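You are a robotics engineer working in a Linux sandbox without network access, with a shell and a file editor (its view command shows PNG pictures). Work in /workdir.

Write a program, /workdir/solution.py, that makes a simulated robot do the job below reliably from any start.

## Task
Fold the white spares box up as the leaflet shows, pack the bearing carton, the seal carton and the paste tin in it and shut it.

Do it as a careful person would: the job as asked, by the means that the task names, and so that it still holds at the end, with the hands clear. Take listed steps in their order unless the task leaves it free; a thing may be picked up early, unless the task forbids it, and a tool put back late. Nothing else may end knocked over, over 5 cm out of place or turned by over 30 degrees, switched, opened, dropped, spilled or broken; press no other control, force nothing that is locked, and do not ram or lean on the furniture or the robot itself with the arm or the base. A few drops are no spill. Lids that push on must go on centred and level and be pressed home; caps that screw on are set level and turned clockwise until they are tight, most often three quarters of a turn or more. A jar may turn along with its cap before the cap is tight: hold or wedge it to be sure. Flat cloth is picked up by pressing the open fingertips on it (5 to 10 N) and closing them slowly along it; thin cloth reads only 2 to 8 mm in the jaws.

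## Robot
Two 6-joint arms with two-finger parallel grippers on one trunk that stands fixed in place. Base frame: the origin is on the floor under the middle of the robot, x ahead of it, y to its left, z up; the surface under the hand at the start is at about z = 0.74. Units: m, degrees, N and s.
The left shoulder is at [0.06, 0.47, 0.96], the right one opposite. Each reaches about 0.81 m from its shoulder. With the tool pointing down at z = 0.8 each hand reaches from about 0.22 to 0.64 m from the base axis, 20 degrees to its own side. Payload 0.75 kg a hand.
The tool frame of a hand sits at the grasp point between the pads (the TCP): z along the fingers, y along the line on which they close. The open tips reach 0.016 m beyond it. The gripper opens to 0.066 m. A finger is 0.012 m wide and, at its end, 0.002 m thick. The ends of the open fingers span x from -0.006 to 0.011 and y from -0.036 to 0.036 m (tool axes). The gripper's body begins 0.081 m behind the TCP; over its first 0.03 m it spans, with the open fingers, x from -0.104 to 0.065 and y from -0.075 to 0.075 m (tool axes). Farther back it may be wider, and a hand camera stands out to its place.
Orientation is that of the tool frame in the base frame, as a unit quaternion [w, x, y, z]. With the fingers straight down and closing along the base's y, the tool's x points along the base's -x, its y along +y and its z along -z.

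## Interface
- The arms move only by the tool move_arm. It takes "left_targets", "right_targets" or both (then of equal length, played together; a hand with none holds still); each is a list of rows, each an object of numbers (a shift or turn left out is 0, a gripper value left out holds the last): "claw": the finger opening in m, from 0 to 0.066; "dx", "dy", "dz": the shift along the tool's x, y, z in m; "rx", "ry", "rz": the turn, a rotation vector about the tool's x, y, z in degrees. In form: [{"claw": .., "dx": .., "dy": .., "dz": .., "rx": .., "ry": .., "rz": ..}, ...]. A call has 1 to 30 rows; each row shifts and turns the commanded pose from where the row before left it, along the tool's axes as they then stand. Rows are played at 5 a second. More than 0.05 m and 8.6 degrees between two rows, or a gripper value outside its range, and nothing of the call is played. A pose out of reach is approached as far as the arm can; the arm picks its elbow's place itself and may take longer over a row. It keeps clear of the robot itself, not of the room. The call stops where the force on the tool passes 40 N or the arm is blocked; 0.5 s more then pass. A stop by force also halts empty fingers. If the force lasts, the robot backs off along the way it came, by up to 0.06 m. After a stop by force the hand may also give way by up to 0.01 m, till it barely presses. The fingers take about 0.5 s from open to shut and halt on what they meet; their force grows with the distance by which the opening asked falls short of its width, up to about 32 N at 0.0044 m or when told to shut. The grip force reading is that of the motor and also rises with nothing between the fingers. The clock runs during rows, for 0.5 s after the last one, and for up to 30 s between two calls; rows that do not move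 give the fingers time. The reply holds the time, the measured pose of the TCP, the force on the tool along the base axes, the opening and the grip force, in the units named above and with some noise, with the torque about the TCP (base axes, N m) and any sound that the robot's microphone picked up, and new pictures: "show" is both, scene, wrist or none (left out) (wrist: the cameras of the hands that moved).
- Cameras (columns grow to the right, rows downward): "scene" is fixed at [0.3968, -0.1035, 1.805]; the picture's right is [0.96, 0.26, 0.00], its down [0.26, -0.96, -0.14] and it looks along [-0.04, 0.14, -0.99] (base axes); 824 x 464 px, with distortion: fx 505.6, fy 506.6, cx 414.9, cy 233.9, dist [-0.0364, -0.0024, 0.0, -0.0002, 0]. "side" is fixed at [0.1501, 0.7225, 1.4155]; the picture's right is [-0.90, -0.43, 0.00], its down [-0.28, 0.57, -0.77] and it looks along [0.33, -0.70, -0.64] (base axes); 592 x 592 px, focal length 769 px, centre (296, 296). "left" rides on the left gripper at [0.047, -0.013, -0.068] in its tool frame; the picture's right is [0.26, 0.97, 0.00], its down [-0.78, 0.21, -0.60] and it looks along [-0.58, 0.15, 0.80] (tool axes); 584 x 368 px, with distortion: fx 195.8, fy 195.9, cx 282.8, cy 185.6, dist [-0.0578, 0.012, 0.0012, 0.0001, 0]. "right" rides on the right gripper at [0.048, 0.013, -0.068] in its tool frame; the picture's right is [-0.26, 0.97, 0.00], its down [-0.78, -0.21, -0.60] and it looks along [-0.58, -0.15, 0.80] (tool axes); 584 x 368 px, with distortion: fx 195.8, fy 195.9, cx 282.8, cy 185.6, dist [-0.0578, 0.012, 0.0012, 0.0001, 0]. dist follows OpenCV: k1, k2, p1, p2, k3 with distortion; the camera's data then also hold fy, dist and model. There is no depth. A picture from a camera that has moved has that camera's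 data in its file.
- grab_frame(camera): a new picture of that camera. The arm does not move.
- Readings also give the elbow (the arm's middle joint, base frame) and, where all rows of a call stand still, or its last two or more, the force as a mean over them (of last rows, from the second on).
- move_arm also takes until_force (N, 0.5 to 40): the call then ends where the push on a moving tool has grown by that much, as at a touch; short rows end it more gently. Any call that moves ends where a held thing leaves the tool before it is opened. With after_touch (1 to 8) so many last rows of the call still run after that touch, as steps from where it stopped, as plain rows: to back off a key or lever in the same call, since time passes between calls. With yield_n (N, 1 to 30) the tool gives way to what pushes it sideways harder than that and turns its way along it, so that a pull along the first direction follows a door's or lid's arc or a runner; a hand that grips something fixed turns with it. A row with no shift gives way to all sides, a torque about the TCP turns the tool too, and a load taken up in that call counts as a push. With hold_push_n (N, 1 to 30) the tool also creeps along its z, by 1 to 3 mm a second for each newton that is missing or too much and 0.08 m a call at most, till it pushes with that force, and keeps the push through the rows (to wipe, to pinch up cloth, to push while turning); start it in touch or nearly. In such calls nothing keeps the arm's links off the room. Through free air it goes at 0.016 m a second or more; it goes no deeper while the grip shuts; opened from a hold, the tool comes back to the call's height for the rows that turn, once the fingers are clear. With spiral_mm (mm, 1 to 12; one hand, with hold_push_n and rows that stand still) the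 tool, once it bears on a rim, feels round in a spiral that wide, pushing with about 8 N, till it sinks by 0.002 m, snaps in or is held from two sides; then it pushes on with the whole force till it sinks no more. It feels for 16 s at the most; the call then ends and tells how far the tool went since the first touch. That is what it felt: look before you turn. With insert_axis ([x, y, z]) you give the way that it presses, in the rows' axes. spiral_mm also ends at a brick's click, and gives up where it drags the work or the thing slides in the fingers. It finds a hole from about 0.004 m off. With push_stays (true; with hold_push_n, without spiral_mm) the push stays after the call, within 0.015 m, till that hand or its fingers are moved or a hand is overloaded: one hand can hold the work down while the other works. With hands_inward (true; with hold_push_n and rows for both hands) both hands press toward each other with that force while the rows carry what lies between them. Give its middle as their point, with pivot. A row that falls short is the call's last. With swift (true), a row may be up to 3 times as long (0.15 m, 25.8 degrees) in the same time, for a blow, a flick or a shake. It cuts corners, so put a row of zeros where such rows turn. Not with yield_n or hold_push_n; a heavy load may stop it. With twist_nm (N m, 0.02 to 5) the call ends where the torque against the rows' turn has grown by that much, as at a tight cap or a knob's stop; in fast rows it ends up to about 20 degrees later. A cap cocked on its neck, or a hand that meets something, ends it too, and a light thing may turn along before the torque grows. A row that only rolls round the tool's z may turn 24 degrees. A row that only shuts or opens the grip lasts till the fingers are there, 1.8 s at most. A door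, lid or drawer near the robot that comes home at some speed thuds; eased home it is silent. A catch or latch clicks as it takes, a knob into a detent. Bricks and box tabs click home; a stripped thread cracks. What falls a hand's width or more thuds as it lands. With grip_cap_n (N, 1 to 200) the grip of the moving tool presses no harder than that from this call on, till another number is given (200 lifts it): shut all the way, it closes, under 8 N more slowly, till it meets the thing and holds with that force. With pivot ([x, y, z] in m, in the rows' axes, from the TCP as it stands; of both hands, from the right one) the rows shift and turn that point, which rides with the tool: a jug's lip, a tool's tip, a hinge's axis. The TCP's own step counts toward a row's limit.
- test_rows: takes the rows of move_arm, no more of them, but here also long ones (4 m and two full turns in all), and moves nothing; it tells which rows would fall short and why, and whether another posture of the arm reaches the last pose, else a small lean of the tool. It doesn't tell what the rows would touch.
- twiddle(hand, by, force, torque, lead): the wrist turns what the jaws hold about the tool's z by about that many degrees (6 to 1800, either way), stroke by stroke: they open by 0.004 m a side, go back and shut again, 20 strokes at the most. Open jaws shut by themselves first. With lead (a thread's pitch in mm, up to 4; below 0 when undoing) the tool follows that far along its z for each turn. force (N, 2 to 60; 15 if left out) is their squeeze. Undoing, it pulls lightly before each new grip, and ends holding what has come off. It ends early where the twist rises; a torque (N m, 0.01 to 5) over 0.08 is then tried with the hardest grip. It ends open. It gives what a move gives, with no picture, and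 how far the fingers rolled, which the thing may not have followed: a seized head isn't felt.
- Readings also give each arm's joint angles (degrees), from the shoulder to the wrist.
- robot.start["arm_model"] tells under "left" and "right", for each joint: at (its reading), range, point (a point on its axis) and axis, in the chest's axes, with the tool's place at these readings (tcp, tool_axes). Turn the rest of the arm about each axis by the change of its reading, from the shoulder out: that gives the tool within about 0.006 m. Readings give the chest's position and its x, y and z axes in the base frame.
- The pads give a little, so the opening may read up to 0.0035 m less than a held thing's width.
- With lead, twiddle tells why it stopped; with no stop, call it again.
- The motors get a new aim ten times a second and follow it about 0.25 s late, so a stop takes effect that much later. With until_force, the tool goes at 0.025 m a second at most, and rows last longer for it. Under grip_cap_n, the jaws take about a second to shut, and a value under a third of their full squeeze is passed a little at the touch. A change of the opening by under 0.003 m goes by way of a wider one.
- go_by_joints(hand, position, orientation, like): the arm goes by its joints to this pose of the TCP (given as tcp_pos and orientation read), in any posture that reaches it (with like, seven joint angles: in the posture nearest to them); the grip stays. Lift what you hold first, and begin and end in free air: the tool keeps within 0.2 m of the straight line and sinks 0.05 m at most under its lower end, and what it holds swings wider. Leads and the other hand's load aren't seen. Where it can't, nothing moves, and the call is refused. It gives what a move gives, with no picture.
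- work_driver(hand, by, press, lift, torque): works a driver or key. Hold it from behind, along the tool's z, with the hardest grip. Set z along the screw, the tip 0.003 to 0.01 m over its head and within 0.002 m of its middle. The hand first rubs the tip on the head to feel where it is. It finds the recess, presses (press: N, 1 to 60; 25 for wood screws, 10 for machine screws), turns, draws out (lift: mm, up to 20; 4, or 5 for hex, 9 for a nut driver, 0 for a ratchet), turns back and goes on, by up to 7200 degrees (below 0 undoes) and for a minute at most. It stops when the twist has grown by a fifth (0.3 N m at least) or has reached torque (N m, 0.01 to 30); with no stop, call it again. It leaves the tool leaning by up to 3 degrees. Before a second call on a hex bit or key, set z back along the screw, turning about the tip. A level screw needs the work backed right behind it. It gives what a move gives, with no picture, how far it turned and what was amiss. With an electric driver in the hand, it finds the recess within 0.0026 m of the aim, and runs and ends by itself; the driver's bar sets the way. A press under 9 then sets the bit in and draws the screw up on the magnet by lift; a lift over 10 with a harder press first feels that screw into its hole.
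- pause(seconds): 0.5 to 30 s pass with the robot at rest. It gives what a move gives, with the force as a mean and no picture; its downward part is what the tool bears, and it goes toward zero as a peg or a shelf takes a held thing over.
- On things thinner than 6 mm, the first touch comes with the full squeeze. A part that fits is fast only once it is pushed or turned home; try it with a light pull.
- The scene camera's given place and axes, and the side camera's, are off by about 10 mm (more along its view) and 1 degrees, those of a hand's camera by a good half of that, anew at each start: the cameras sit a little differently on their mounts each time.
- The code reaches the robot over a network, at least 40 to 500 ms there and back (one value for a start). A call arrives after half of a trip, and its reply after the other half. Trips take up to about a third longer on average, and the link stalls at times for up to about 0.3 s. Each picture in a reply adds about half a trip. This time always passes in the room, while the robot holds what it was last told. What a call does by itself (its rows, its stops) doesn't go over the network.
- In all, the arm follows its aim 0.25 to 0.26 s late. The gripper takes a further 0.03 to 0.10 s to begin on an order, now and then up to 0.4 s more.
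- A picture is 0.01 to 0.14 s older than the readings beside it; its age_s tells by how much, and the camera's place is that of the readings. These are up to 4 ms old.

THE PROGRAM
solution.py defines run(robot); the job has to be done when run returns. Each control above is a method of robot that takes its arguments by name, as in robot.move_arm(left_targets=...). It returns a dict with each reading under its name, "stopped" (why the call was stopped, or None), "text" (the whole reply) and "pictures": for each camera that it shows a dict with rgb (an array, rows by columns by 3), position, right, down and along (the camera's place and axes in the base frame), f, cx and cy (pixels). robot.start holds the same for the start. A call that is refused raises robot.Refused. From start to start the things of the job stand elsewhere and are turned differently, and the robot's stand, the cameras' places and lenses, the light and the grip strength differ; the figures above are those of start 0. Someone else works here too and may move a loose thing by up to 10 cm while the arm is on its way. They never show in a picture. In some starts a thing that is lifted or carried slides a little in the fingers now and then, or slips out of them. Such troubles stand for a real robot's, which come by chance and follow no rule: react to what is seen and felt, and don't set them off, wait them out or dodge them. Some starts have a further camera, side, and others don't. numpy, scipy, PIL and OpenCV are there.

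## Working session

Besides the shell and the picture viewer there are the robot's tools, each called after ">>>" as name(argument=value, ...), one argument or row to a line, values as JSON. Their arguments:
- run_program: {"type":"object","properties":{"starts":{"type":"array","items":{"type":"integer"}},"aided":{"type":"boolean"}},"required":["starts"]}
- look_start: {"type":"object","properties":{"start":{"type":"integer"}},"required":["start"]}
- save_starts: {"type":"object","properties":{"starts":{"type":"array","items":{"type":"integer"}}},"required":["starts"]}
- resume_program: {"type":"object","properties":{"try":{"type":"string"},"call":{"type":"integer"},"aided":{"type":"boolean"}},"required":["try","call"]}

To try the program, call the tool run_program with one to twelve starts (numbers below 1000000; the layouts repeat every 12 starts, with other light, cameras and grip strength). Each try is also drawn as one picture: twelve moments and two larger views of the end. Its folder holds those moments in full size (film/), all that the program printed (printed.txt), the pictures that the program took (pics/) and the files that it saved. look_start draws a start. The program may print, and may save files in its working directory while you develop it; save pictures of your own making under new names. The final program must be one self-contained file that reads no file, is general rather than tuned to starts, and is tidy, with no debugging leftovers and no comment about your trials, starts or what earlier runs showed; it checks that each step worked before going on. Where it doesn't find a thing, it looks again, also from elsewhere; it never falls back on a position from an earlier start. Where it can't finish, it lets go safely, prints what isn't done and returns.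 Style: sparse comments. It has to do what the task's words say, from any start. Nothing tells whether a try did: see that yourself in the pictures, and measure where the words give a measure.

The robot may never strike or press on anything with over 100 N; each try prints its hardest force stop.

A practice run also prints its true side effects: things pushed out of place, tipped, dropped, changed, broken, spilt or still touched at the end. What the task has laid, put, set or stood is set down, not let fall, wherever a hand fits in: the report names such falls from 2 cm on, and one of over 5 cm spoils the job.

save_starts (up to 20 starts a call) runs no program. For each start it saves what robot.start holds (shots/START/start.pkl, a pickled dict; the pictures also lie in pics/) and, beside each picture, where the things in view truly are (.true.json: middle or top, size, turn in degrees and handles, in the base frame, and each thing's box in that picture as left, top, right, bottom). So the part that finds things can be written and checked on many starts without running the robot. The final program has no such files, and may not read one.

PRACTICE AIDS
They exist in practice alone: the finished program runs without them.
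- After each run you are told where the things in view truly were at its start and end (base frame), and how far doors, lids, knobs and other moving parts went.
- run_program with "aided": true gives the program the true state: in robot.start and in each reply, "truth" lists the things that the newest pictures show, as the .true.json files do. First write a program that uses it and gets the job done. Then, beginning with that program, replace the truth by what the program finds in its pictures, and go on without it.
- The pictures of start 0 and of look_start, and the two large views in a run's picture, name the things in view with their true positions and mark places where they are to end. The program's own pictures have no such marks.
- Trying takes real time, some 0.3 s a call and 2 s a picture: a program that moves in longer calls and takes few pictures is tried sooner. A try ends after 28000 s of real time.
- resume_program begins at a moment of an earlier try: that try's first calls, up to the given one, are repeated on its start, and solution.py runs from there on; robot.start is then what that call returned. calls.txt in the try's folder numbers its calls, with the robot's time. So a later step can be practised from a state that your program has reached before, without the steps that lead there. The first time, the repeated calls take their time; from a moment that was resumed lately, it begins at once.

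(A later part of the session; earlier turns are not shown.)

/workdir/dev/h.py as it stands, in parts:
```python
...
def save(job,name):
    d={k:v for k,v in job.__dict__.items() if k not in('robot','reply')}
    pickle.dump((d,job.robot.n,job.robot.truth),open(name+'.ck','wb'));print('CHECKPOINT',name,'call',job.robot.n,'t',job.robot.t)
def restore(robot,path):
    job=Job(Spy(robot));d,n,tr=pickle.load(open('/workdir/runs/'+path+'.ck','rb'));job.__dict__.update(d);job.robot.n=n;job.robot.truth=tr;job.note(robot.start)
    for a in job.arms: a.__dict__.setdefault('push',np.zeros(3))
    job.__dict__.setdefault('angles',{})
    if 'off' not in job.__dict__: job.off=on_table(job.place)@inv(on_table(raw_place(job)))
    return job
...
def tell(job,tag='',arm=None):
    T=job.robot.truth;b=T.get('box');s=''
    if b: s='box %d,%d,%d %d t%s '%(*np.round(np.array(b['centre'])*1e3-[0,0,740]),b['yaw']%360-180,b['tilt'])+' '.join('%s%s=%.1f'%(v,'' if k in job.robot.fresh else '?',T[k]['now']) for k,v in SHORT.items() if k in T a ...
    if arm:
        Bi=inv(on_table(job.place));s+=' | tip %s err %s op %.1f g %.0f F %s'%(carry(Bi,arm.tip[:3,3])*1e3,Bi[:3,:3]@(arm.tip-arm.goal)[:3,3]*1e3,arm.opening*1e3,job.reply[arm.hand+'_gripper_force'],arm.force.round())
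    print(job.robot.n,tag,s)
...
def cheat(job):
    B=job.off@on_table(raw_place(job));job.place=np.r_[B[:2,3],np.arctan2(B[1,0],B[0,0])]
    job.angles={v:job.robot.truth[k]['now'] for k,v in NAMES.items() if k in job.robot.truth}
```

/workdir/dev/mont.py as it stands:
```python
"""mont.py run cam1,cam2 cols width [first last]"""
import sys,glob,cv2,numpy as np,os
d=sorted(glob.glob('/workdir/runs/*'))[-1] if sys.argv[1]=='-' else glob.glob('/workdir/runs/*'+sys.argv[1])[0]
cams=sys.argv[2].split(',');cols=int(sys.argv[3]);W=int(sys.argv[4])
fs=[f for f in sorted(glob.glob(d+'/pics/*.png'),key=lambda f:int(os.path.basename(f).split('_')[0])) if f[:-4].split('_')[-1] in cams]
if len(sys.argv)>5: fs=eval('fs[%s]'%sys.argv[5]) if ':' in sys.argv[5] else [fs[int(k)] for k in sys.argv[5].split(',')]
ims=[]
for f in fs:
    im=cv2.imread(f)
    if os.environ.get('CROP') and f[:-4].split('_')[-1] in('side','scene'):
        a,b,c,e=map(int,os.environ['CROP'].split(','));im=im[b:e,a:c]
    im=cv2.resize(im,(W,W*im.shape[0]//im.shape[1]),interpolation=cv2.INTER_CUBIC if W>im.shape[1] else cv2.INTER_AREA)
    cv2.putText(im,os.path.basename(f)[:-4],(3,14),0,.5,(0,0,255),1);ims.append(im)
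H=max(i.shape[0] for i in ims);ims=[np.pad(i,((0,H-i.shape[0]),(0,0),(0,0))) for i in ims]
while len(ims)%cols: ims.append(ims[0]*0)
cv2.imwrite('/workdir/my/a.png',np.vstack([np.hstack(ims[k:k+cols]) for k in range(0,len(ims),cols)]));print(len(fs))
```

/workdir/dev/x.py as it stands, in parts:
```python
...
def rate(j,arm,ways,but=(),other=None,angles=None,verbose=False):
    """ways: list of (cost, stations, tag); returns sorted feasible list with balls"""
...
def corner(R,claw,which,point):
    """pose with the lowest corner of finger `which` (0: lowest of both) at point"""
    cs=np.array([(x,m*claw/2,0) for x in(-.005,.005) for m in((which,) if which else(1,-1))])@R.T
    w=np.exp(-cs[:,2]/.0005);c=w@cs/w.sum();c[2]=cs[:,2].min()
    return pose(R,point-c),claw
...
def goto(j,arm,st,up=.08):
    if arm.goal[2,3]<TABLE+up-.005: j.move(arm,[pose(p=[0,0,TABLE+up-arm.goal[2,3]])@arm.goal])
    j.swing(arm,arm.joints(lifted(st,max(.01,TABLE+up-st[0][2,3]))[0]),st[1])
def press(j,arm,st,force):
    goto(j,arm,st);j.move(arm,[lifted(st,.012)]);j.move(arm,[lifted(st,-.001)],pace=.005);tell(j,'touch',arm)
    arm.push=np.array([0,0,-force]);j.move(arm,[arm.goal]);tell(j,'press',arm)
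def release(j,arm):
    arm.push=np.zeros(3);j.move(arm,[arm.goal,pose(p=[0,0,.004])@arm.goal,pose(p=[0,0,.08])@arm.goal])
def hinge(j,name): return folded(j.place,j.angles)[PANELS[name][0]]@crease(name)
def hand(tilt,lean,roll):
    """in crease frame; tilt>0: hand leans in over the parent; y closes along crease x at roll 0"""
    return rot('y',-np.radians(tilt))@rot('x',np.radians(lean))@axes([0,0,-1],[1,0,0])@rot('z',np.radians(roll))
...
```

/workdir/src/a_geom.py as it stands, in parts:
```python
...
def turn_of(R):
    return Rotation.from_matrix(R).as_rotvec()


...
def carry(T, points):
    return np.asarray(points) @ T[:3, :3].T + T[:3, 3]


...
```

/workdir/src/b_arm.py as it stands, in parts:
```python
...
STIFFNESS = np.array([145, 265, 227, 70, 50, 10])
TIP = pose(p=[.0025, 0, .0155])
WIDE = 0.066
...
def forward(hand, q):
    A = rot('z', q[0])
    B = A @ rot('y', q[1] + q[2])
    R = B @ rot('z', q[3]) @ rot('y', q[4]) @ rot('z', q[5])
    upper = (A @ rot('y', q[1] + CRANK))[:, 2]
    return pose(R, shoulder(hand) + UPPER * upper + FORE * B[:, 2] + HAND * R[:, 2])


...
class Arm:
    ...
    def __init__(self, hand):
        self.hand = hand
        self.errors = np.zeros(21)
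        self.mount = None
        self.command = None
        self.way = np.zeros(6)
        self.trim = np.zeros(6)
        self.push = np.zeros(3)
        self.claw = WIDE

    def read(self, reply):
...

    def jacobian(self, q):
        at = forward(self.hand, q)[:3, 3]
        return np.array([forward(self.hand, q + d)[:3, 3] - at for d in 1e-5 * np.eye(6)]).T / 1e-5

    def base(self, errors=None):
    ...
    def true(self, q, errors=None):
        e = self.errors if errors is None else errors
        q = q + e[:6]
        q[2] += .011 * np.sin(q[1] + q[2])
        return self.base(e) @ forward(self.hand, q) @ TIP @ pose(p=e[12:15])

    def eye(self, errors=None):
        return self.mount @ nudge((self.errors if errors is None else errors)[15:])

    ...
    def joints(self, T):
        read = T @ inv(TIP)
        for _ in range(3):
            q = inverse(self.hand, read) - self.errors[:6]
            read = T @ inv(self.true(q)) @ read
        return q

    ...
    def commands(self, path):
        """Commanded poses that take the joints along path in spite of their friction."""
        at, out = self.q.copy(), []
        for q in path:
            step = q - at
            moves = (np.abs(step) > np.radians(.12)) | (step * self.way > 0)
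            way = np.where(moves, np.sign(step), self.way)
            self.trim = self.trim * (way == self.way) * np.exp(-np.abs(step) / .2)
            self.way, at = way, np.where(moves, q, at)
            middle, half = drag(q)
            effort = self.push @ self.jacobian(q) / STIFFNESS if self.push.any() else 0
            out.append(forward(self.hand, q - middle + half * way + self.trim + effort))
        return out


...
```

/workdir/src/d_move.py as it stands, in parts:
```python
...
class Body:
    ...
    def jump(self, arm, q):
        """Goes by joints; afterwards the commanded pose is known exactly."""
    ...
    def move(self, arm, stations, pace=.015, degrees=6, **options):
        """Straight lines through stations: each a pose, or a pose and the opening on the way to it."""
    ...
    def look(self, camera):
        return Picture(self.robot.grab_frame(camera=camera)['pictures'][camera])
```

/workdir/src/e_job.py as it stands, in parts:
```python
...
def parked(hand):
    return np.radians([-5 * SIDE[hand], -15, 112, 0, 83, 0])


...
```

>>> resume_program(
  try="005_start4",
  call=62,
  aided=true,
)

```text
start 4: the program crashed; ended at 144 s after 25 calls; force stops 0; side effects: none; picture: runs/013_start4/film.png
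truly, at the start (base frame, m): white spares box middle [0.407, -0.038, 0.741], turned -168.0 degrees; bearing carton middle [0.426, 0.224, 0.749], turned -112.0 degrees; white spares box inside top [0.408, -0.04, 0.743], turned -168.0 degrees; seal carton middle [0.584, 0.336, 0.749], turned 152.0 degrees; paste tin middle [0.33, 0.27, 0.749], turned -89.0 degrees; white spares box right side middle [0.297, -0.061, 0.741], turned to 0.0 degrees (shut 90.0, open 0.0); white spares box right front ear middle [0.276, 0.044, 0.741], turned to -0.0 degrees (shut 90.0, open 0.0); white spares box front wall middle [0.385, 0.067, 0.741], turned to -0.0 degrees (shut 90.0, open 0.0); white spares box right back ear middle [0.319, -0.165, 0.741], turned to 0.0 degrees (shut 90.0, open 0.0); white spares box wall top middle [0.379, 0.095, 0.741], turned to -0.0 degrees (shut 90.0, open 0.0); white spares box inner wall middle [0.374, 0.123, 0.741], turned to -0.0 degrees (shut 90.0, open 0.0); white spares box back wall middle [0.429, -0.143, 0.741], turned to -0.0 degrees (shut 90.0, open 0.0); white spares box left side middle [0.517, -0.015, 0.741], turned to 0.0 degrees (shut 90.0, open 0.0); white spares box left front ear middle [0.495, 0.09, 0.741], turned to -0.0 degrees (shut 90.0, open 0.0); white spares box right lid wing middle [0.351, -0.267, 0.741], turned to 0.0 degrees (shut 90.0, open 0.0); white spares box left back ear middle [0.539, -0.119, 0.741], turned to 0.0 degrees (shut 90.0, open 0.0)
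truly, at the end (base frame, m): white spares box middle [0.409, -0.037, 0.741], turned -167.0 degrees; bearing carton middle [0.426, 0.224, 0.749], turned -112.0 degrees; white spares box inside top [0.409, -0.039, 0.743], turned -167.0 degrees; seal carton middle [0.584, 0.336, 0.749], turned 152.0 degrees; paste tin middle [0.33, 0.27, 0.749], turned -89.0 degrees; push cap middle [0.4, -0.555, 0.746], turned -90.0 degrees; bumper roller middle [0.355, -0.63, 0.749], turned -90.0 degrees; white spares box lid flap middle [0.476, -0.336, 0.741], turned to -0.0 degrees (shut 90.0, open 0.0); white spares box right lid wing middle [0.356, -0.267, 0.742], turned to -0.0 degrees (shut 90.0, open 0.0); push cap middle [0.49, -0.555, 0.746], turned -90.0 degrees; axle nut middle [0.445, -0.615, 0.747], turned -90.0 degrees; white spares box lid middle [0.454, -0.241, 0.742], turned to -0.0 degrees (shut 90.0, open 0.0); axle spacer middle [0.355, -0.705, 0.744], turned -90.0 degrees; sealed bearing middle [0.445, -0.69, 0.744], turned -90.0 degrees; white spares box right back ear middle [0.323, -0.166, 0.742], turned to 0.0 degrees (shut 90.0, open 0.0); drive wheel middle [0.56, -0.65, 0.761], turned -90.0 degrees
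truly, parts that move: white spares box right side turns from 90 (shut) to 0 (open) degrees: 0 at the start, 0 to 3.3 on the way, 0.2 at the end; white spares box right front ear turns from 90 (shut) to 0 (open) degrees: -0 at the start, -0 to -0 on the way, 0 at the end; white spares box front wall turns from 90 (shut) to 0 (open) degrees: -0 at the start, -0 to -0 on the way, 0 at the end; white spares box right back ear turns from 90 (shut) to 0 (open) degrees: 0 at the start, 0 to 0 on the way, 0 at the end; white spares box wall top turns from 90 (shut) to 0 (open) degrees: -0 at the start, -0 to -0 on the way, -0 at the end; white spares box inner wall turns from 90 (shut) to 0 (open) degrees: -0 at the start, -0 to -0 on the way, -0 at the end; white spares box back wall turns from 90 (shut) to 0 (open) degrees: -0 at the start, -0 to -0 on the way, 0 at the end; white spares box left side turns from 90 (shut) to 0 (open) degrees: 0 at the start, 0 to 0 on the way, 0 at the end
Traceback (most recent call last):
  File "solution.py", line 10, in run
    w=rate(j,a,ways,verbose=True)[0];tilt,lean,roll,al=w[1][2]
      ~~~~~~~~~~~~~~~~~~~~~~~~~~~^^^
IndexError: list index out of range
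```

```bash
cd /workdir && dev/l; python3 dev/mont.py - side 4 450
```

```text
== /workdir/runs/013_start4
rate right 108 ik 82 free 48 (-5, 0, 180, 55) cost 0 gap 18 [ 56.  33. 104.  -6.  40. 141.] [ 50.  36.  88.  -4.  53. 133.]
rate left 3465 ik 2748 free 687 (40, 60, 10, -50, -120) cost 11 gap 17 [-46.  57.  57. -10.  64. -63.] [-46.  57.  57. -10.  64. -63.]
68 touch box 407,-38,1 12 t0  | tip [36.3 58.4  2.6] err [-0.3 -1.3  0.4] op 0.0 g 17 F [-6.  7.  5.]
69 press box 407,-38,1 12 t0  | tip [36.5 58.5  2.3] err [ 0.  -1.2  0. ] op 0.0 g 17 F [ 2. -4. 16.]
72 down box 407,-38,1 12 t0  | tip [-118.   -54.     2.1] err [0.1 1.  1.5] op 49.9 g 0 F [ 0. -1.  9.]
73 in 50 box 407,-38,1 12 t0  | tip [-111.7  -53.3    1.8] err [0.4 1.7 1.2] op 50.1 g 1 F [-6. -7.  4.]
74 in 46 box 407,-38,1 12 t0  | tip [-110.9  -53.1    1.9] err [-2.8  1.9  1.3] op 51.1 g 2 F [-10. -11.   7.]
75 in 42 box 407,-38,1 12 t0  | tip [-110.1  -52.9    1.9] err [-6.   2.1  1.3] op 52.0 g 4 F [-14. -12.   9.]
77 th 5 box 408,-38,1 12 t0  | tip [-109.7  -53.6    2.4] err [-5.6  1.4 -3.5] op 51.3 g 3 F [-9. -4. -6.]
78 th 10 box 408,-38,1 12 t0 Sn=3.3 | tip [-110.2  -53.8    4.4] err [-5.7  0.9 -5.2] op 51.3 g 2 F [-7. -3. -7.]
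79 th 20 box 409,-38,1 13 t0  | tip [-102.9  -53.6   17.2] err [0.6 0.7 0.3] op 49.9 g 0 F [-0. -2. -5.]
80 th 30 box 409,-38,1 13 t0  | tip [-100.7  -52.2   23.3] err [ 0.7  1.1 -0.3] op 49.9 g 0 F [-2. -0. -6.]
82 off box 409,-38,1 13 t0  | tip [-120.5  -53.2   35.5] err [0.7 0.4 0.3] op 49.9 g 0 F [ 5.  8. -5.]
86 done box 409,-37,1 13 t0 
rate right 108 ik 0 free 0
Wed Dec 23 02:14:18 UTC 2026
2
```

```bash
cd /workdir && python3 - <<'E'
s=open('src/b_arm.py').read()
s=s.replace('''    def jacobian(self, q):
        at = forward(self.hand, q)[:3, 3]
        return np.array([forward(self.hand, q + d)[:3, 3] - at for d in 1e-5 * np.eye(6)]).T / 1e-5
''','''    def jacobian(self, q, point=(0, 0, 0)):
        at = carry(forward(self.hand, q), point)
        return np.array([carry(forward(self.hand, q + d), point) - at for d in 1e-5 * np.eye(6)]).T / 1e-5

    def effort(self, q):
        """By how much the joints must be commanded beyond q to push with the force asked for."""
        if self.push is None:
            return np.zeros(6)
        force, where = self.push
        point = np.zeros(3) if where is None else carry(inv(self.true(q)), where)
        return force @ self.jacobian(q, carry(TIP, point)) / STIFFNESS
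''')
s=s.replace("self.push = np.zeros(3)","self.push = None")
s=s.replace("""            effort = self.push @ self.jacobian(q) / STIFFNESS if self.push.any() else 0
""","").replace("self.trim + effort)","self.trim + self.effort(q))")
open('src/b_arm.py','w').write(s)
s=open('dev/h.py').read()
s=s.replace("setdefault('push',np.zeros(3))","setdefault('push',None)")
open('dev/h.py','w').write(s)
s=open('dev/x.py').read()
s=s.replace("arm.push=np.array([0,0,-force])","arm.push=(np.array([0,0,-force]),None)").replace("arm.push=np.zeros(3)","arm.push=None")
s+='''
def span(L,a,h,tilt):
    """opening and flap angle when the edge sticks h above the outer tip, inner tip a inside the crease"""
    t=np.radians(tilt);perp=min(h+a*np.sin(t)+1.4*np.cos(t),L*.98)
    return a*np.cos(t)-1.4*np.sin(t)+np.sqrt(L*L-perp*perp)-.087*h,tilt+np.degrees(np.arcsin(perp/L))
def pinch_pose(H,al,lean,roll):
    def f(a,tilt,op,dz=0,claw=None):
        T,c=corner(H[:3,:3]@hand(tilt,lean,roll),op*MM,-1 if roll==0 else 1,carry(H,np.array([-a,al,1.4+dz])*MM))
        return T,(c if claw is None else claw*MM)
    return f
def plan_pinch(j,name,als,arms=None):
    H=hinge(j,name);best=[]
    for arm in arms or j.arms:
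        ways=[(abs(lean)*.6+abs(al)*.05,[pinch_pose(H,al,lean,roll)(12,t,o) for t,o in((-3,64),(15,62),(32,60),(48,55))],(al,lean,roll))
              for lean in range(-30,31,10) for roll in(0,180) for al in als]
        best+=[(o[0],arm,o[1][2]) for o in rate(j,arm,ways,but=[name],verbose=True)[:1]]
    return min(best,key=lambda b:b[0])[1:]
def state(j,arm,H,roll):
    T=inv(H)@arm.tip;m=-1 if roll==0 else 1;y=-m*T[:3,1]
    return -carry(T,[0,m*arm.opening/2,0])[0]/MM,np.degrees(np.arctan2(y[2],y[0]))
'''
open('dev/x.py','w').write(s)
E
cat > solution.py <<'E'
import sys; sys.path.insert(0,'/workdir/dev')
from x import *
def run(robot):
    j=restore(robot,'005_start4/cal')
    for h in j.arms: j.jump(h,parked(h.hand))
    for name,L,N,cap in (('side-',50.5,22,12),('side+',50.5,22,12)):
        j.look('scene');cheat(j)
        arm,(al,lean,roll)=plan_pinch(j,name,(-60,-30,0,30,60))
        def T(tag):
            cheat(j);tell(j,tag+' a=%.1f t=%.1f'%state(j,arm,hinge(j,name),roll),arm)
        for rnd in range(3):
            cheat(j);H=hinge(j,name);f=pinch_pose(H,al,lean,roll);th=np.radians(j.angles[name]);flat=th<.1
            e=L*np.cos(th)+1.4*np.sin(th);h=-1.4 if flat else L*np.sin(th)-1.4*np.cos(th)-1.4
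            a=min(62-e,20);op=a+e+3;t0=-2.6 if flat else 0
            if rnd==0: goto(j,arm,f(a,t0,op))
            j.move(arm,[f(a,t0,op,max(12,h+8)),f(a,t0,op,12)]);j.move(arm,[f(a,t0,op,-1)],pace=.005);T('down')
            arm.push=(np.array([0,0,-N]),carry(H,np.array([-a,al,1.4])*MM));j.move(arm,[f(a,t0,op,-1)]);T('press')
            j.move(arm,[f(a,t0,span(L,a,h,t0)[0],-1,0 if flat else 32)]*5,grip_cap_n=8 if flat else 14);T('close')
            for t in (3,10,20,30,40,48):
                o,p=span(L,a,h,t)
                j.move(arm,[f(a,t,max(o,32),-1,0 if flat else 32)],degrees=3,grip_cap_n=cap if flat else 14);T('t%d %.1f %.0f'%(t,o,p))
                if j.angles[name]<t-8: break
            j.look('side')
            o=arm.opening/MM;j.move(arm,[f(a,t,o,-1,o)],grip_cap_n=200)
            j.move(arm,[f(a,t-20,64,-1)]);T('back')
            arm.push=None;j.move(arm,[f(a,t-20,64,5),f(a,t-20,64,40)]);T('up');j.look('scene')
            if j.angles[name]>80: break
        goto(j,arm,(arm.true(parked(arm.hand)),WIDE))
    save(j,'sides')
E
```

```text
(no output)
```

>>> resume_program(
  try="005_start4",
  call=62,
  aided=true,
)

```text
start 4: the program ran to its end; ended at 217 s after 85 calls; force stops 0; side effects: none; picture: runs/014_start4/film.png
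truly, at the start (base frame, m): white spares box middle [0.407, -0.038, 0.741], turned -168.0 degrees; bearing carton middle [0.426, 0.224, 0.749], turned -112.0 degrees; white spares box inside top [0.408, -0.04, 0.743], turned -168.0 degrees; seal carton middle [0.584, 0.336, 0.749], turned 152.0 degrees; paste tin middle [0.33, 0.27, 0.749], turned -89.0 degrees; white spares box right side middle [0.297, -0.061, 0.741], turned to 0.0 degrees (shut 90.0, open 0.0); white spares box right front ear middle [0.276, 0.044, 0.741], turned to -0.0 degrees (shut 90.0, open 0.0); white spares box front wall middle [0.385, 0.067, 0.741], turned to -0.0 degrees (shut 90.0, open 0.0); white spares box right back ear middle [0.319, -0.165, 0.741], turned to 0.0 degrees (shut 90.0, open 0.0); white spares box wall top middle [0.379, 0.095, 0.741], turned to -0.0 degrees (shut 90.0, open 0.0); white spares box inner wall middle [0.374, 0.123, 0.741], turned to -0.0 degrees (shut 90.0, open 0.0); white spares box back wall middle [0.429, -0.143, 0.741], turned to -0.0 degrees (shut 90.0, open 0.0); white spares box left side middle [0.517, -0.015, 0.741], turned to 0.0 degrees (shut 90.0, open 0.0); white spares box left front ear middle [0.495, 0.09, 0.741], turned to -0.0 degrees (shut 90.0, open 0.0); white spares box right lid wing middle [0.351, -0.267, 0.741], turned to 0.0 degrees (shut 90.0, open 0.0); white spares box left back ear middle [0.539, -0.119, 0.741], turned to 0.0 degrees (shut 90.0, open 0.0)
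truly, at the end (base frame, m): white spares box middle [0.422, -0.034, 0.742], turned -165.0 degrees; bearing carton middle [0.426, 0.224, 0.749], turned -112.0 degrees; white spares box inside top [0.423, -0.036, 0.743], turned -165.0 degrees; seal carton middle [0.584, 0.336, 0.749], turned 152.0 degrees; paste tin middle [0.33, 0.27, 0.749], turned -89.0 degrees; push cap middle [0.4, -0.555, 0.746], turned -90.0 degrees; bumper roller middle [0.355, -0.63, 0.749], turned -90.0 degrees; push cap middle [0.49, -0.555, 0.746], turned -90.0 degrees; white spares box right lid wing middle [0.378, -0.265, 0.742], turned to 0.0 degrees (shut 90.0, open 0.0); axle nut middle [0.445, -0.615, 0.747], turned -90.0 degrees; white spares box lid flap middle [0.5, -0.331, 0.742], turned to 0.0 degrees (shut 90.0, open 0.0); white spares box lid middle [0.475, -0.236, 0.742], turned to 0.0 degrees (shut 90.0, open 0.0); axle spacer middle [0.355, -0.705, 0.744], turned -90.0 degrees; sealed bearing middle [0.445, -0.69, 0.744], turned -90.0 degrees; white spares box right back ear middle [0.343, -0.165, 0.751], turned to 0.1 degrees (shut 90.0, open 0.0); drive wheel middle [0.56, -0.65, 0.761], turned -90.0 degrees
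truly, parts that move: white spares box right side turns from 90 (shut) to 0 (open) degrees: 0 at the start, 0 to 49.3 on the way, 21.4 at the end; white spares box right front ear turns from 90 (shut) to 0 (open) degrees: -0 at the start, -0 to -0 on the way, -0 at the end; white spares box front wall turns from 90 (shut) to 0 (open) degrees: -0 at the start, -0 to 0.7 on the way, 0.1 at the end; white spares box right back ear turns from 90 (shut) to 0 (open) degrees: 0 at the start, 0 to 0.1 on the way, 0.1 at the end; white spares box wall top turns from 90 (shut) to 0 (open) degrees: -0 at the start, -0 to -0 on the way, -0 at the end; white spares box inner wall turns from 90 (shut) to 0 (open) degrees: -0 at the start, -0 to -0 on the way, -0 at the end; white spares box back wall turns from 90 (shut) to 0 (open) degrees: -0 at the start, -0 to 0.4 on the way, -0 at the end; white spares box left side turns from 90 (shut) to 0 (open) degrees: 0 at the start, -0.1 to 12.1 on the way, -0 at the end
```

```bash
cd /workdir && dev/l | sed 's/tip \[[^]]*\]//'; python3 dev/mont.py - side 3 500
```

```text
== /workdir/runs/014_start4
rate left 70 ik 13 free 6 (-30, 20, 180) cost 49 gap 2 [-63.  45.  84.  -5.  35.  16.] [-45.  63.  55. -53.  80.  40.]
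rate right 70 ik 23 free 23 (60, -10, 180) cost 15 gap 27 [ 51.  32. 108.  11.  33. 123.] [ 39.  62.  57.  30. 101. 119.]
68 down a=12.4 t=-2.8 box 407,-38,1 12 t0  |  err [0.7 0.7 1.4] op 66.0 g 0 F [ 3.  2. 10.]
69 press a=11.7 t=-2.4 box 407,-39,1 12 t0  |  err [-0.4 -0.3  0.9] op 64.6 g 0 F [ 9.  8. 18.]
70 close a=11.8 t=-2.0 box 404,-40,1 12 t0  |  err [-2.3 -1.2  0.7] op 61.4 g 6 F [-2. -3. 20.]
71 t3 62.0 4 a=10.9 t=3.4 box 404,-40,1 12 t0 Sn=6.9 |  err [-2.7 -1.3  0.6] op 60.0 g 12 F [-5. -4. 22.]
72 t10 61.7 12 a=11.1 t=10.1 box 404,-40,1 12 t0 Sn=15.0 |  err [-2.7 -1.2  0.3] op 59.8 g 11 F [-8. -8. 24.]
73 t20 60.8 24 a=10.9 t=20.0 box 404,-39,1 12 t0 Sn=26.7 |  err [-2.8 -1.1  0.2] op 58.4 g 11 F [-13. -11.  27.]
74 t30 59.6 36 a=9.5 t=29.8 box 406,-39,1 12 t0 Sn=37.6 |  err [-2.5 -0.  -0.3] op 55.7 g 10 F [-12. -11.  29.]
75 t40 58.0 48 a=-0.1 t=39.7 box 413,-37,1 11 t0 Sn=42.4 |  err [-3.4  3.2 -1.9] op 47.6 g 9 F [-12.  -7.  27.]
76 t48 56.6 57 a=0.4 t=47.0 box 415,-36,1 10 t0 Sn=49.3 |  err [-2.2  4.3 -2.4] op 47.4 g 12 F [-19. -14.  31.]
79 back a=-0.8 t=28.3 box 416,-36,1 10 t0 Sn=21.7 |  err [-5.1  1.8  8.6] op 64.4 g 0 F [ 8.  8. -5.]
80 up a=5.8 t=26.9 box 416,-36,1 10 t0 Sn=21.7 |  err [ 1.2  8.1 30.9] op 64.4 g 0 F [-1. -0. -4.]
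83 down a=15.6 t=-0.8 box 416,-36,1 10 t0 Sn=21.7 |  err [ 1.3 10.4 32.2] op 64.4 g 0 F [1. 2. 4.]
84 press a=0.0 t=2.3 box 416,-36,1 10 t0 Sn=21.7 |  err [-14.2  -2.8  10.1] op 64.4 g 0 F [2. 1. 3.]
85 close a=-12.3 t=2.6 box 416,-36,1 10 t0 Sn=21.7 |  err [-15.3  -1.9   8.9] op 37.5 g 0 F [-5. -5.  3.]
86 t3 60.2 24 a=-16.9 t=5.4 box 417,-36,1 10 t0 Sn=21.6 |  err [-16.   -0.9   9. ] op 31.5 g 0 F [-7. -8.  2.]
87 t10 59.1 33 a=-15.9 t=11.9 box 419,-35,1 10 t0 Sn=21.6 |  err [-13.7   0.    9.2] op 31.5 g 0 F [-6. -8.  3.]
88 t20 57.1 46 a=-10.3 t=20.8 box 420,-35,2 10 t0 Sn=21.6 |  err [-8.9  1.   8.4] op 31.5 g 0 F [-8. -7.  2.]
89 t30 54.7 59 a=-4.0 t=29.8 box 420,-35,2 10 t0 Sn=21.6 |  err [-4.8  2.2  6.4] op 31.5 g 0 F [-8. -8.  2.]
92 back a=-6.4 t=12.0 box 425,-33,1 10 t0 Sn=21.6 |  err [-12.2   0.2  10.1] op 64.4 g 0 F [ 8.  7. -4.]
93 up a=6.8 t=9.4 box 425,-33,1 10 t0 Sn=21.6 |  err [ 0.8  9.  31.6] op 64.4 g 0 F [-0. -0. -6.]
96 down a=14.5 t=-0.7 box 425,-33,1 10 t0 Sn=21.6 |  err [ 0.3 11.1 32.5] op 64.4 g 0 F [1. 3. 4.]
97 press a=-0.4 t=2.5 box 425,-33,1 10 t0 Sn=21.6 |  err [-14.6  -1.6   9.5] op 64.4 g 0 F [1. 2. 2.]
98 close a=-15.4 t=2.7 box 426,-33,1 10 t0 Sn=21.5 |  err [-14.7  -2.2   8.4] op 32.0 g 0 F [-4. -6.  2.]
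99 t3 60.2 24 a=-17.2 t=5.6 box 426,-33,1 10 t0 Sn=21.5 |  err [-16.7  -1.2   9. ] op 32.0 g 0 F [-6. -7.  2.]
100 t10 59.1 33 a=-15.5 t=11.8 box 428,-32,1 10 t0 Sn=21.5 |  err [-13.4   0.8   8.5] op 32.0 g 0 F [-7. -7.  2.]
101 t20 57.2 46 a=-10.8 t=20.7 box 430,-32,2 10 t0 Sn=21.5 |  err [-8.9  2.3  7.8] op 32.0 g 0 F [-8. -7.  2.]
102 t30 54.7 59 a=-5.7 t=30.0 box 430,-32,2 10 t0 Sn=21.5 |  err [-6.   3.6  6.4] op 32.0 g 0 F [-9. -8.  3.]
105 back a=-7.9 t=12.3 box 435,-30,2 10 t0 Sn=21.5 |  err [-12.2   0.4   9.1] op 63.9 g 0 F [ 8.  8. -4.]
106 up a=6.4 t=9.2 box 435,-30,2 10 t0 Sn=21.5 |  err [ 1.8  9.7 31.3] op 63.9 g 0 F [-2. -0. -5.]
rate left 70 ik 1 free 1 (60, -20, 0) cost 37 gap 17 [-36.  68.  35. -18.  68.  46.] [-51.  50.  83.  85.  30. -40.]
rate right 70 ik 0 free 0
113 down a=12.5 t=-2.4 box 435,-30,1 10 t0 Sn=21.5 |  err [-0.4 -0.1  0.1] op 66.0 g 0 F [-17.  12.   4.]
114 press a=12.8 t=-2.1 box 435,-29,1 10 t0 Sn=21.5 |  err [-0.8  0.4 -0.2] op 65.8 g 0 F [ 19. -16.  11.]
115 close a=12.6 t=-2.3 box 435,-29,1 10 t0 Sn=21.5 |  err [-0.7  1.  -0.2] op 63.3 g 7 F [ 16. -14.  10.]
116 t3 62.0 4 a=5.3 t=3.7 box 434,-28,2 11 t0 Sn=21.5 Sf=7.3 |  err [1.1 4.5 0.5] op 55.2 g 9 F [ 18. -13.  11.]
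117 t10 61.7 12 a=-1.5 t=9.9 box 431,-28,1 12 t0 Sn=21.5 Sf=12.1 |  err [ 1.5  7.7 -1. ] op 48.3 g 10 F [ 17. -10.  12.]
118 t20 60.8 24 a=-1.4 t=19.0 box 434,-26,2 11 t0 Sn=21.5 |  err [-9.4  8.3 -7.8] op 14.0 g 0 F [ 3. -4.  7.]
121 back a=-2.0 t=0.2 box 421,-33,2 15 t0 Sn=21.4 |  err [-4.4  6.4 -0.4] op 65.8 g 3 F [-21.  18.  28.]
122 up a=-10.2 t=2.4 box 422,-34,2 15 t0 Sn=21.4 |  err [ 3.9 -9.4 50.4] op 64.2 g 0 F [ 2. -2. -5.]
125 down a=5.7 t=-0.2 box 422,-34,2 15 t0 Sn=21.4 |  err [  5.4 -12.6  49.9] op 64.2 g 0 F [-15.  11.   2.]
126 press a=11.0 t=-1.0 box 422,-34,2 15 t0 Sn=21.4 |  err [ 0.   0.7 14.8] op 64.2 g 0 F [ 4. -4.  3.]
127 close a=-0.9 t=-1.3 box 422,-34,2 15 t0 Sn=21.4 |  err [-0.   1.  12.7] op 37.5 g 0 F [-2.  1.  3.]
128 t3 62.0 4 a=-12.2 t=3.4 box 421,-34,2 15 t0 Sn=21.4 |  err [-5.4  5.5  8.2] op 5.1 g 0 F [10. -7. -5.]
129 t10 61.7 12 a=-11.7 t=9.5 box 421,-34,2 15 t0 Sn=21.4 |  err [-7.6  7.3  6.1] op 0.0 g 16 F [ 13. -11.  -4.]
132 back a=14.4 t=-8.5 box 423,-34,2 15 t0 Sn=21.4 |  err [-2.5  1.6 10.5] op 63.7 g 0 F [-16.  12.   4.]
133 up a=8.1 t=-7.6 box 423,-34,2 15 t0 Sn=21.4 |  err [ 4.2 -9.9 50.2] op 63.9 g 0 F [ 5. -5. -5.]
136 down a=5.6 t=-0.3 box 423,-34,2 15 t0 Sn=21.4 |  err [  5.4 -12.8  50.7] op 63.9 g 0 F [-10.   7.   3.]
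137 press a=11.5 t=-1.2 box 423,-34,2 15 t0 Sn=21.4 |  err [-0.6  0.5 14.6] op 63.9 g 0 F [ 3. -2.  3.]
138 close a=-1.2 t=-1.6 box 423,-34,2 15 t0 Sn=21.4 |  err [-0.4  3.1  8.9] op 36.1 g 0 F [ 2. -2.  3.]
139 t3 62.0 4 a=-13.1 t=3.2 box 421,-34,2 15 t0 Sn=21.4 |  err [-4.5  6.3  6.5] op 7.4 g 0 F [ 14. -12.  -5.]
140 t10 61.7 12 a=-14.4 t=9.8 box 421,-34,2 15 t0 Sn=21.4 |  err [-6.1  6.5  6.7] op 0.0 g 0 F [ 12. -10.  -4.]
143 back a=13.4 t=-8.3 box 422,-34,2 15 t0 Sn=21.4 |  err [-2.6  2.2 10.5] op 63.7 g 0 F [-16.  11.   4.]
144 up a=5.3 t=-7.2 box 422,-34,2 15 t0 Sn=21.4 |  err [  5.7 -10.8  52.2] op 63.9 g 0 F [ 7. -6. -4.]
CHECKPOINT sides call 147 t 217.4
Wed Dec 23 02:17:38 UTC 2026
6
```

```bash
cd /workdir/dev && cat > k.py <<'E'
from h import *
d=np.loadtxt(glob.glob('/workdir/runs/%s*/joints.txt'%sys.argv[1])[0]);d=d[(d[:,0]>=int(sys.argv[2]))&(d[:,0]<=int(sys.argv[3]))&(d[:,1]==int(sys.argv[4]))]
np.set_printoptions(precision=2)
for r in d:
    hand='left' if r[1]>0 else 'right';qc,q,W=r[2:8],r[8:14],r[14:20]
    F0=forward(hand,q);J=np.array([np.r_[(forward(hand,q+e)-F0)[:3,3],turn_of(forward(hand,q+e)[:3,:3]@F0[:3,:3].T)] for e in 1e-5*np.eye(6)])/1e-5
    D=inv(F0)@forward(hand,qc)
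    print(int(r[0]),'%.1fmm %.1fdeg'%(norm(D[:3,3])*1e3,np.degrees(norm(turn_of(D[:3,:3])))),np.degrees(q-qc),(J@W).round(1),W[3:])
E
python3 k.py 014 68 80 -1; python3 k.py 014 113 122 1; sed -n 76,80p ../runs/014_start4/calls.txt | cut -c1-300
```

```text
68 1.6mm 0.2deg [-0.17  0.03  0.1   0.03  0.05 -0.15] [-0.5 -4.4 -3.   0.  -0.3 -0.1] [-0.32  0.45  0.14]
69 29.9mm 4.7deg [-0.2  -2.12 -1.21  0.38 -1.36 -0.25] [ -0.9 -10.5  -9.5   0.3  -3.2  -0. ] [ 0.27 -0.25  0.  ]
70 21.9mm 3.3deg [-0.18 -2.14 -0.33  0.41 -0.83 -0.52] [-0.3 -8.9 -3.9 -0.  -0.7 -0.1] [ 0.37 -0.86 -0.09]
71 19.8mm 3.0deg [ 0.13 -2.21 -0.07  0.2  -0.62 -0.56] [ 0.6 -9.  -2.8  0.1  0.4 -0.2] [ 0.28 -0.93 -0.01]
72 18.0mm 2.6deg [ 0.2  -2.29  0.26  0.33 -0.46 -0.45] [ 0.7 -8.9 -1.3  0.2  1.7 -0.1] [ 0.23 -0.93 -0.03]
73 17.5mm 1.9deg [ 0.24 -2.42  0.66  0.63  0.11 -0.36] [ 1.3 -8.9  0.7  0.4  3.9 -0. ] [ 0.13 -0.81 -0.11]
74 18.8mm 1.5deg [ 0.41 -2.28  0.53  0.69  1.02 -0.37] [ 1.3 -9.6  0.5  0.7  5.1 -0.2] [-0.01 -0.29  0.18]
75 20.7mm 1.9deg [ 0.66 -2.18  0.77  1.31  1.26 -0.54] [ 2.6 -9.2 -0.1  1.7  5.1 -0.2] [ 0.06 -0.07  0.2 ]
76 22.2mm 2.0deg [ 0.82 -2.34  0.85  1.1   1.3  -0.45] [ 3.  -9.5  1.7  1.6  7.2  0. ] [ 0.   -0.33 -0.03]
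78 27.7mm 2.4deg [ 0.97 -2.96  0.87  1.19  1.53 -0.52] [ 1.4  0.7  3.4 -0.2  2.8 -0. ] [ 0.15 -0.15 -0.14]
79 14.1mm 2.1deg [ 0.37 -0.72 -0.53  1.15  2.65 -0.39] [-0.9  0.1 -3.   0.3 -2.3  0. ] [-0.05  0.13  0.02]
80 12.3mm 2.3deg [ 0.46 -0.56  0.03  1.17  1.97 -0.74] [ 0.3  1.7  1.  -0.2 -0.3 -0. ] [ 0.12 -0.18 -0.06]
113 9.8mm 1.6deg [-0.27  0.35  0.5   0.56  0.6  -0.22] [-1.5  2.1  4.3  0.1  4.1  0. ] [ 0.07 -0.07 -0.03]
114 12.9mm 1.9deg [-0.28 -0.4  -0.75 -0.98 -0.4  -0.94] [  0.6 -11.7  -9.7  -1.5  -4.7  -0.3] [0.04 0.5  0.11]
115 12.6mm 1.6deg [-0.22 -0.2  -1.21 -0.9   0.06 -0.62] [  0.4 -10.3  -8.5  -1.5  -4.1  -0.3] [-0.16  0.45  0.19]
116 13.7mm 2.2deg [ 0.26 -0.87 -0.19 -0.53 -0.89 -0.52] [  1.7 -10.9  -9.7  -0.8  -4.4  -0.1] [-0.01  0.47  0.  ]
117 14.9mm 2.1deg [ 0.54 -0.53 -0.93 -0.22 -0.19 -0.65] [  2.2 -10.8  -9.7  -0.3  -4.1  -0.2] [-0.03  0.54  0.09]
118 8.6mm 0.8deg [-0.22 -0.42 -0.52  0.07  0.16  0.03] [-0.6 -5.6 -4.3 -0.  -1.6 -0. ] [-0.06 -0.05  0.01]
120 21.7mm 2.1deg [ 1.14 -0.81 -1.09  0.22 -0.18  0.93] [  2.4 -10.6  -9.7   0.8  -3.8  -0. ] [0.15 0.07 0.04]
121 35.8mm 2.8deg [-0.33 -3.93  1.49 -0.32 -0.38 -0.22] [ -0.8 -11.   -0.7  -1.    5.1  -0. ] [ 0.07  0.71 -0.2 ]
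122 13.7mm 0.8deg [-0.27 -1.82  1.3  -0.57 -0.06 -0.1 ] [-0.2  2.4  0.7  0.1 -0.6 -0. ] [-0.13 -0.14  0.05]
76 124.4 s move_arm
77 124.6 s grab_frame
78 126.6 s move_arm
79 128.1 s move_arm
80 129.6 s move_arm
```

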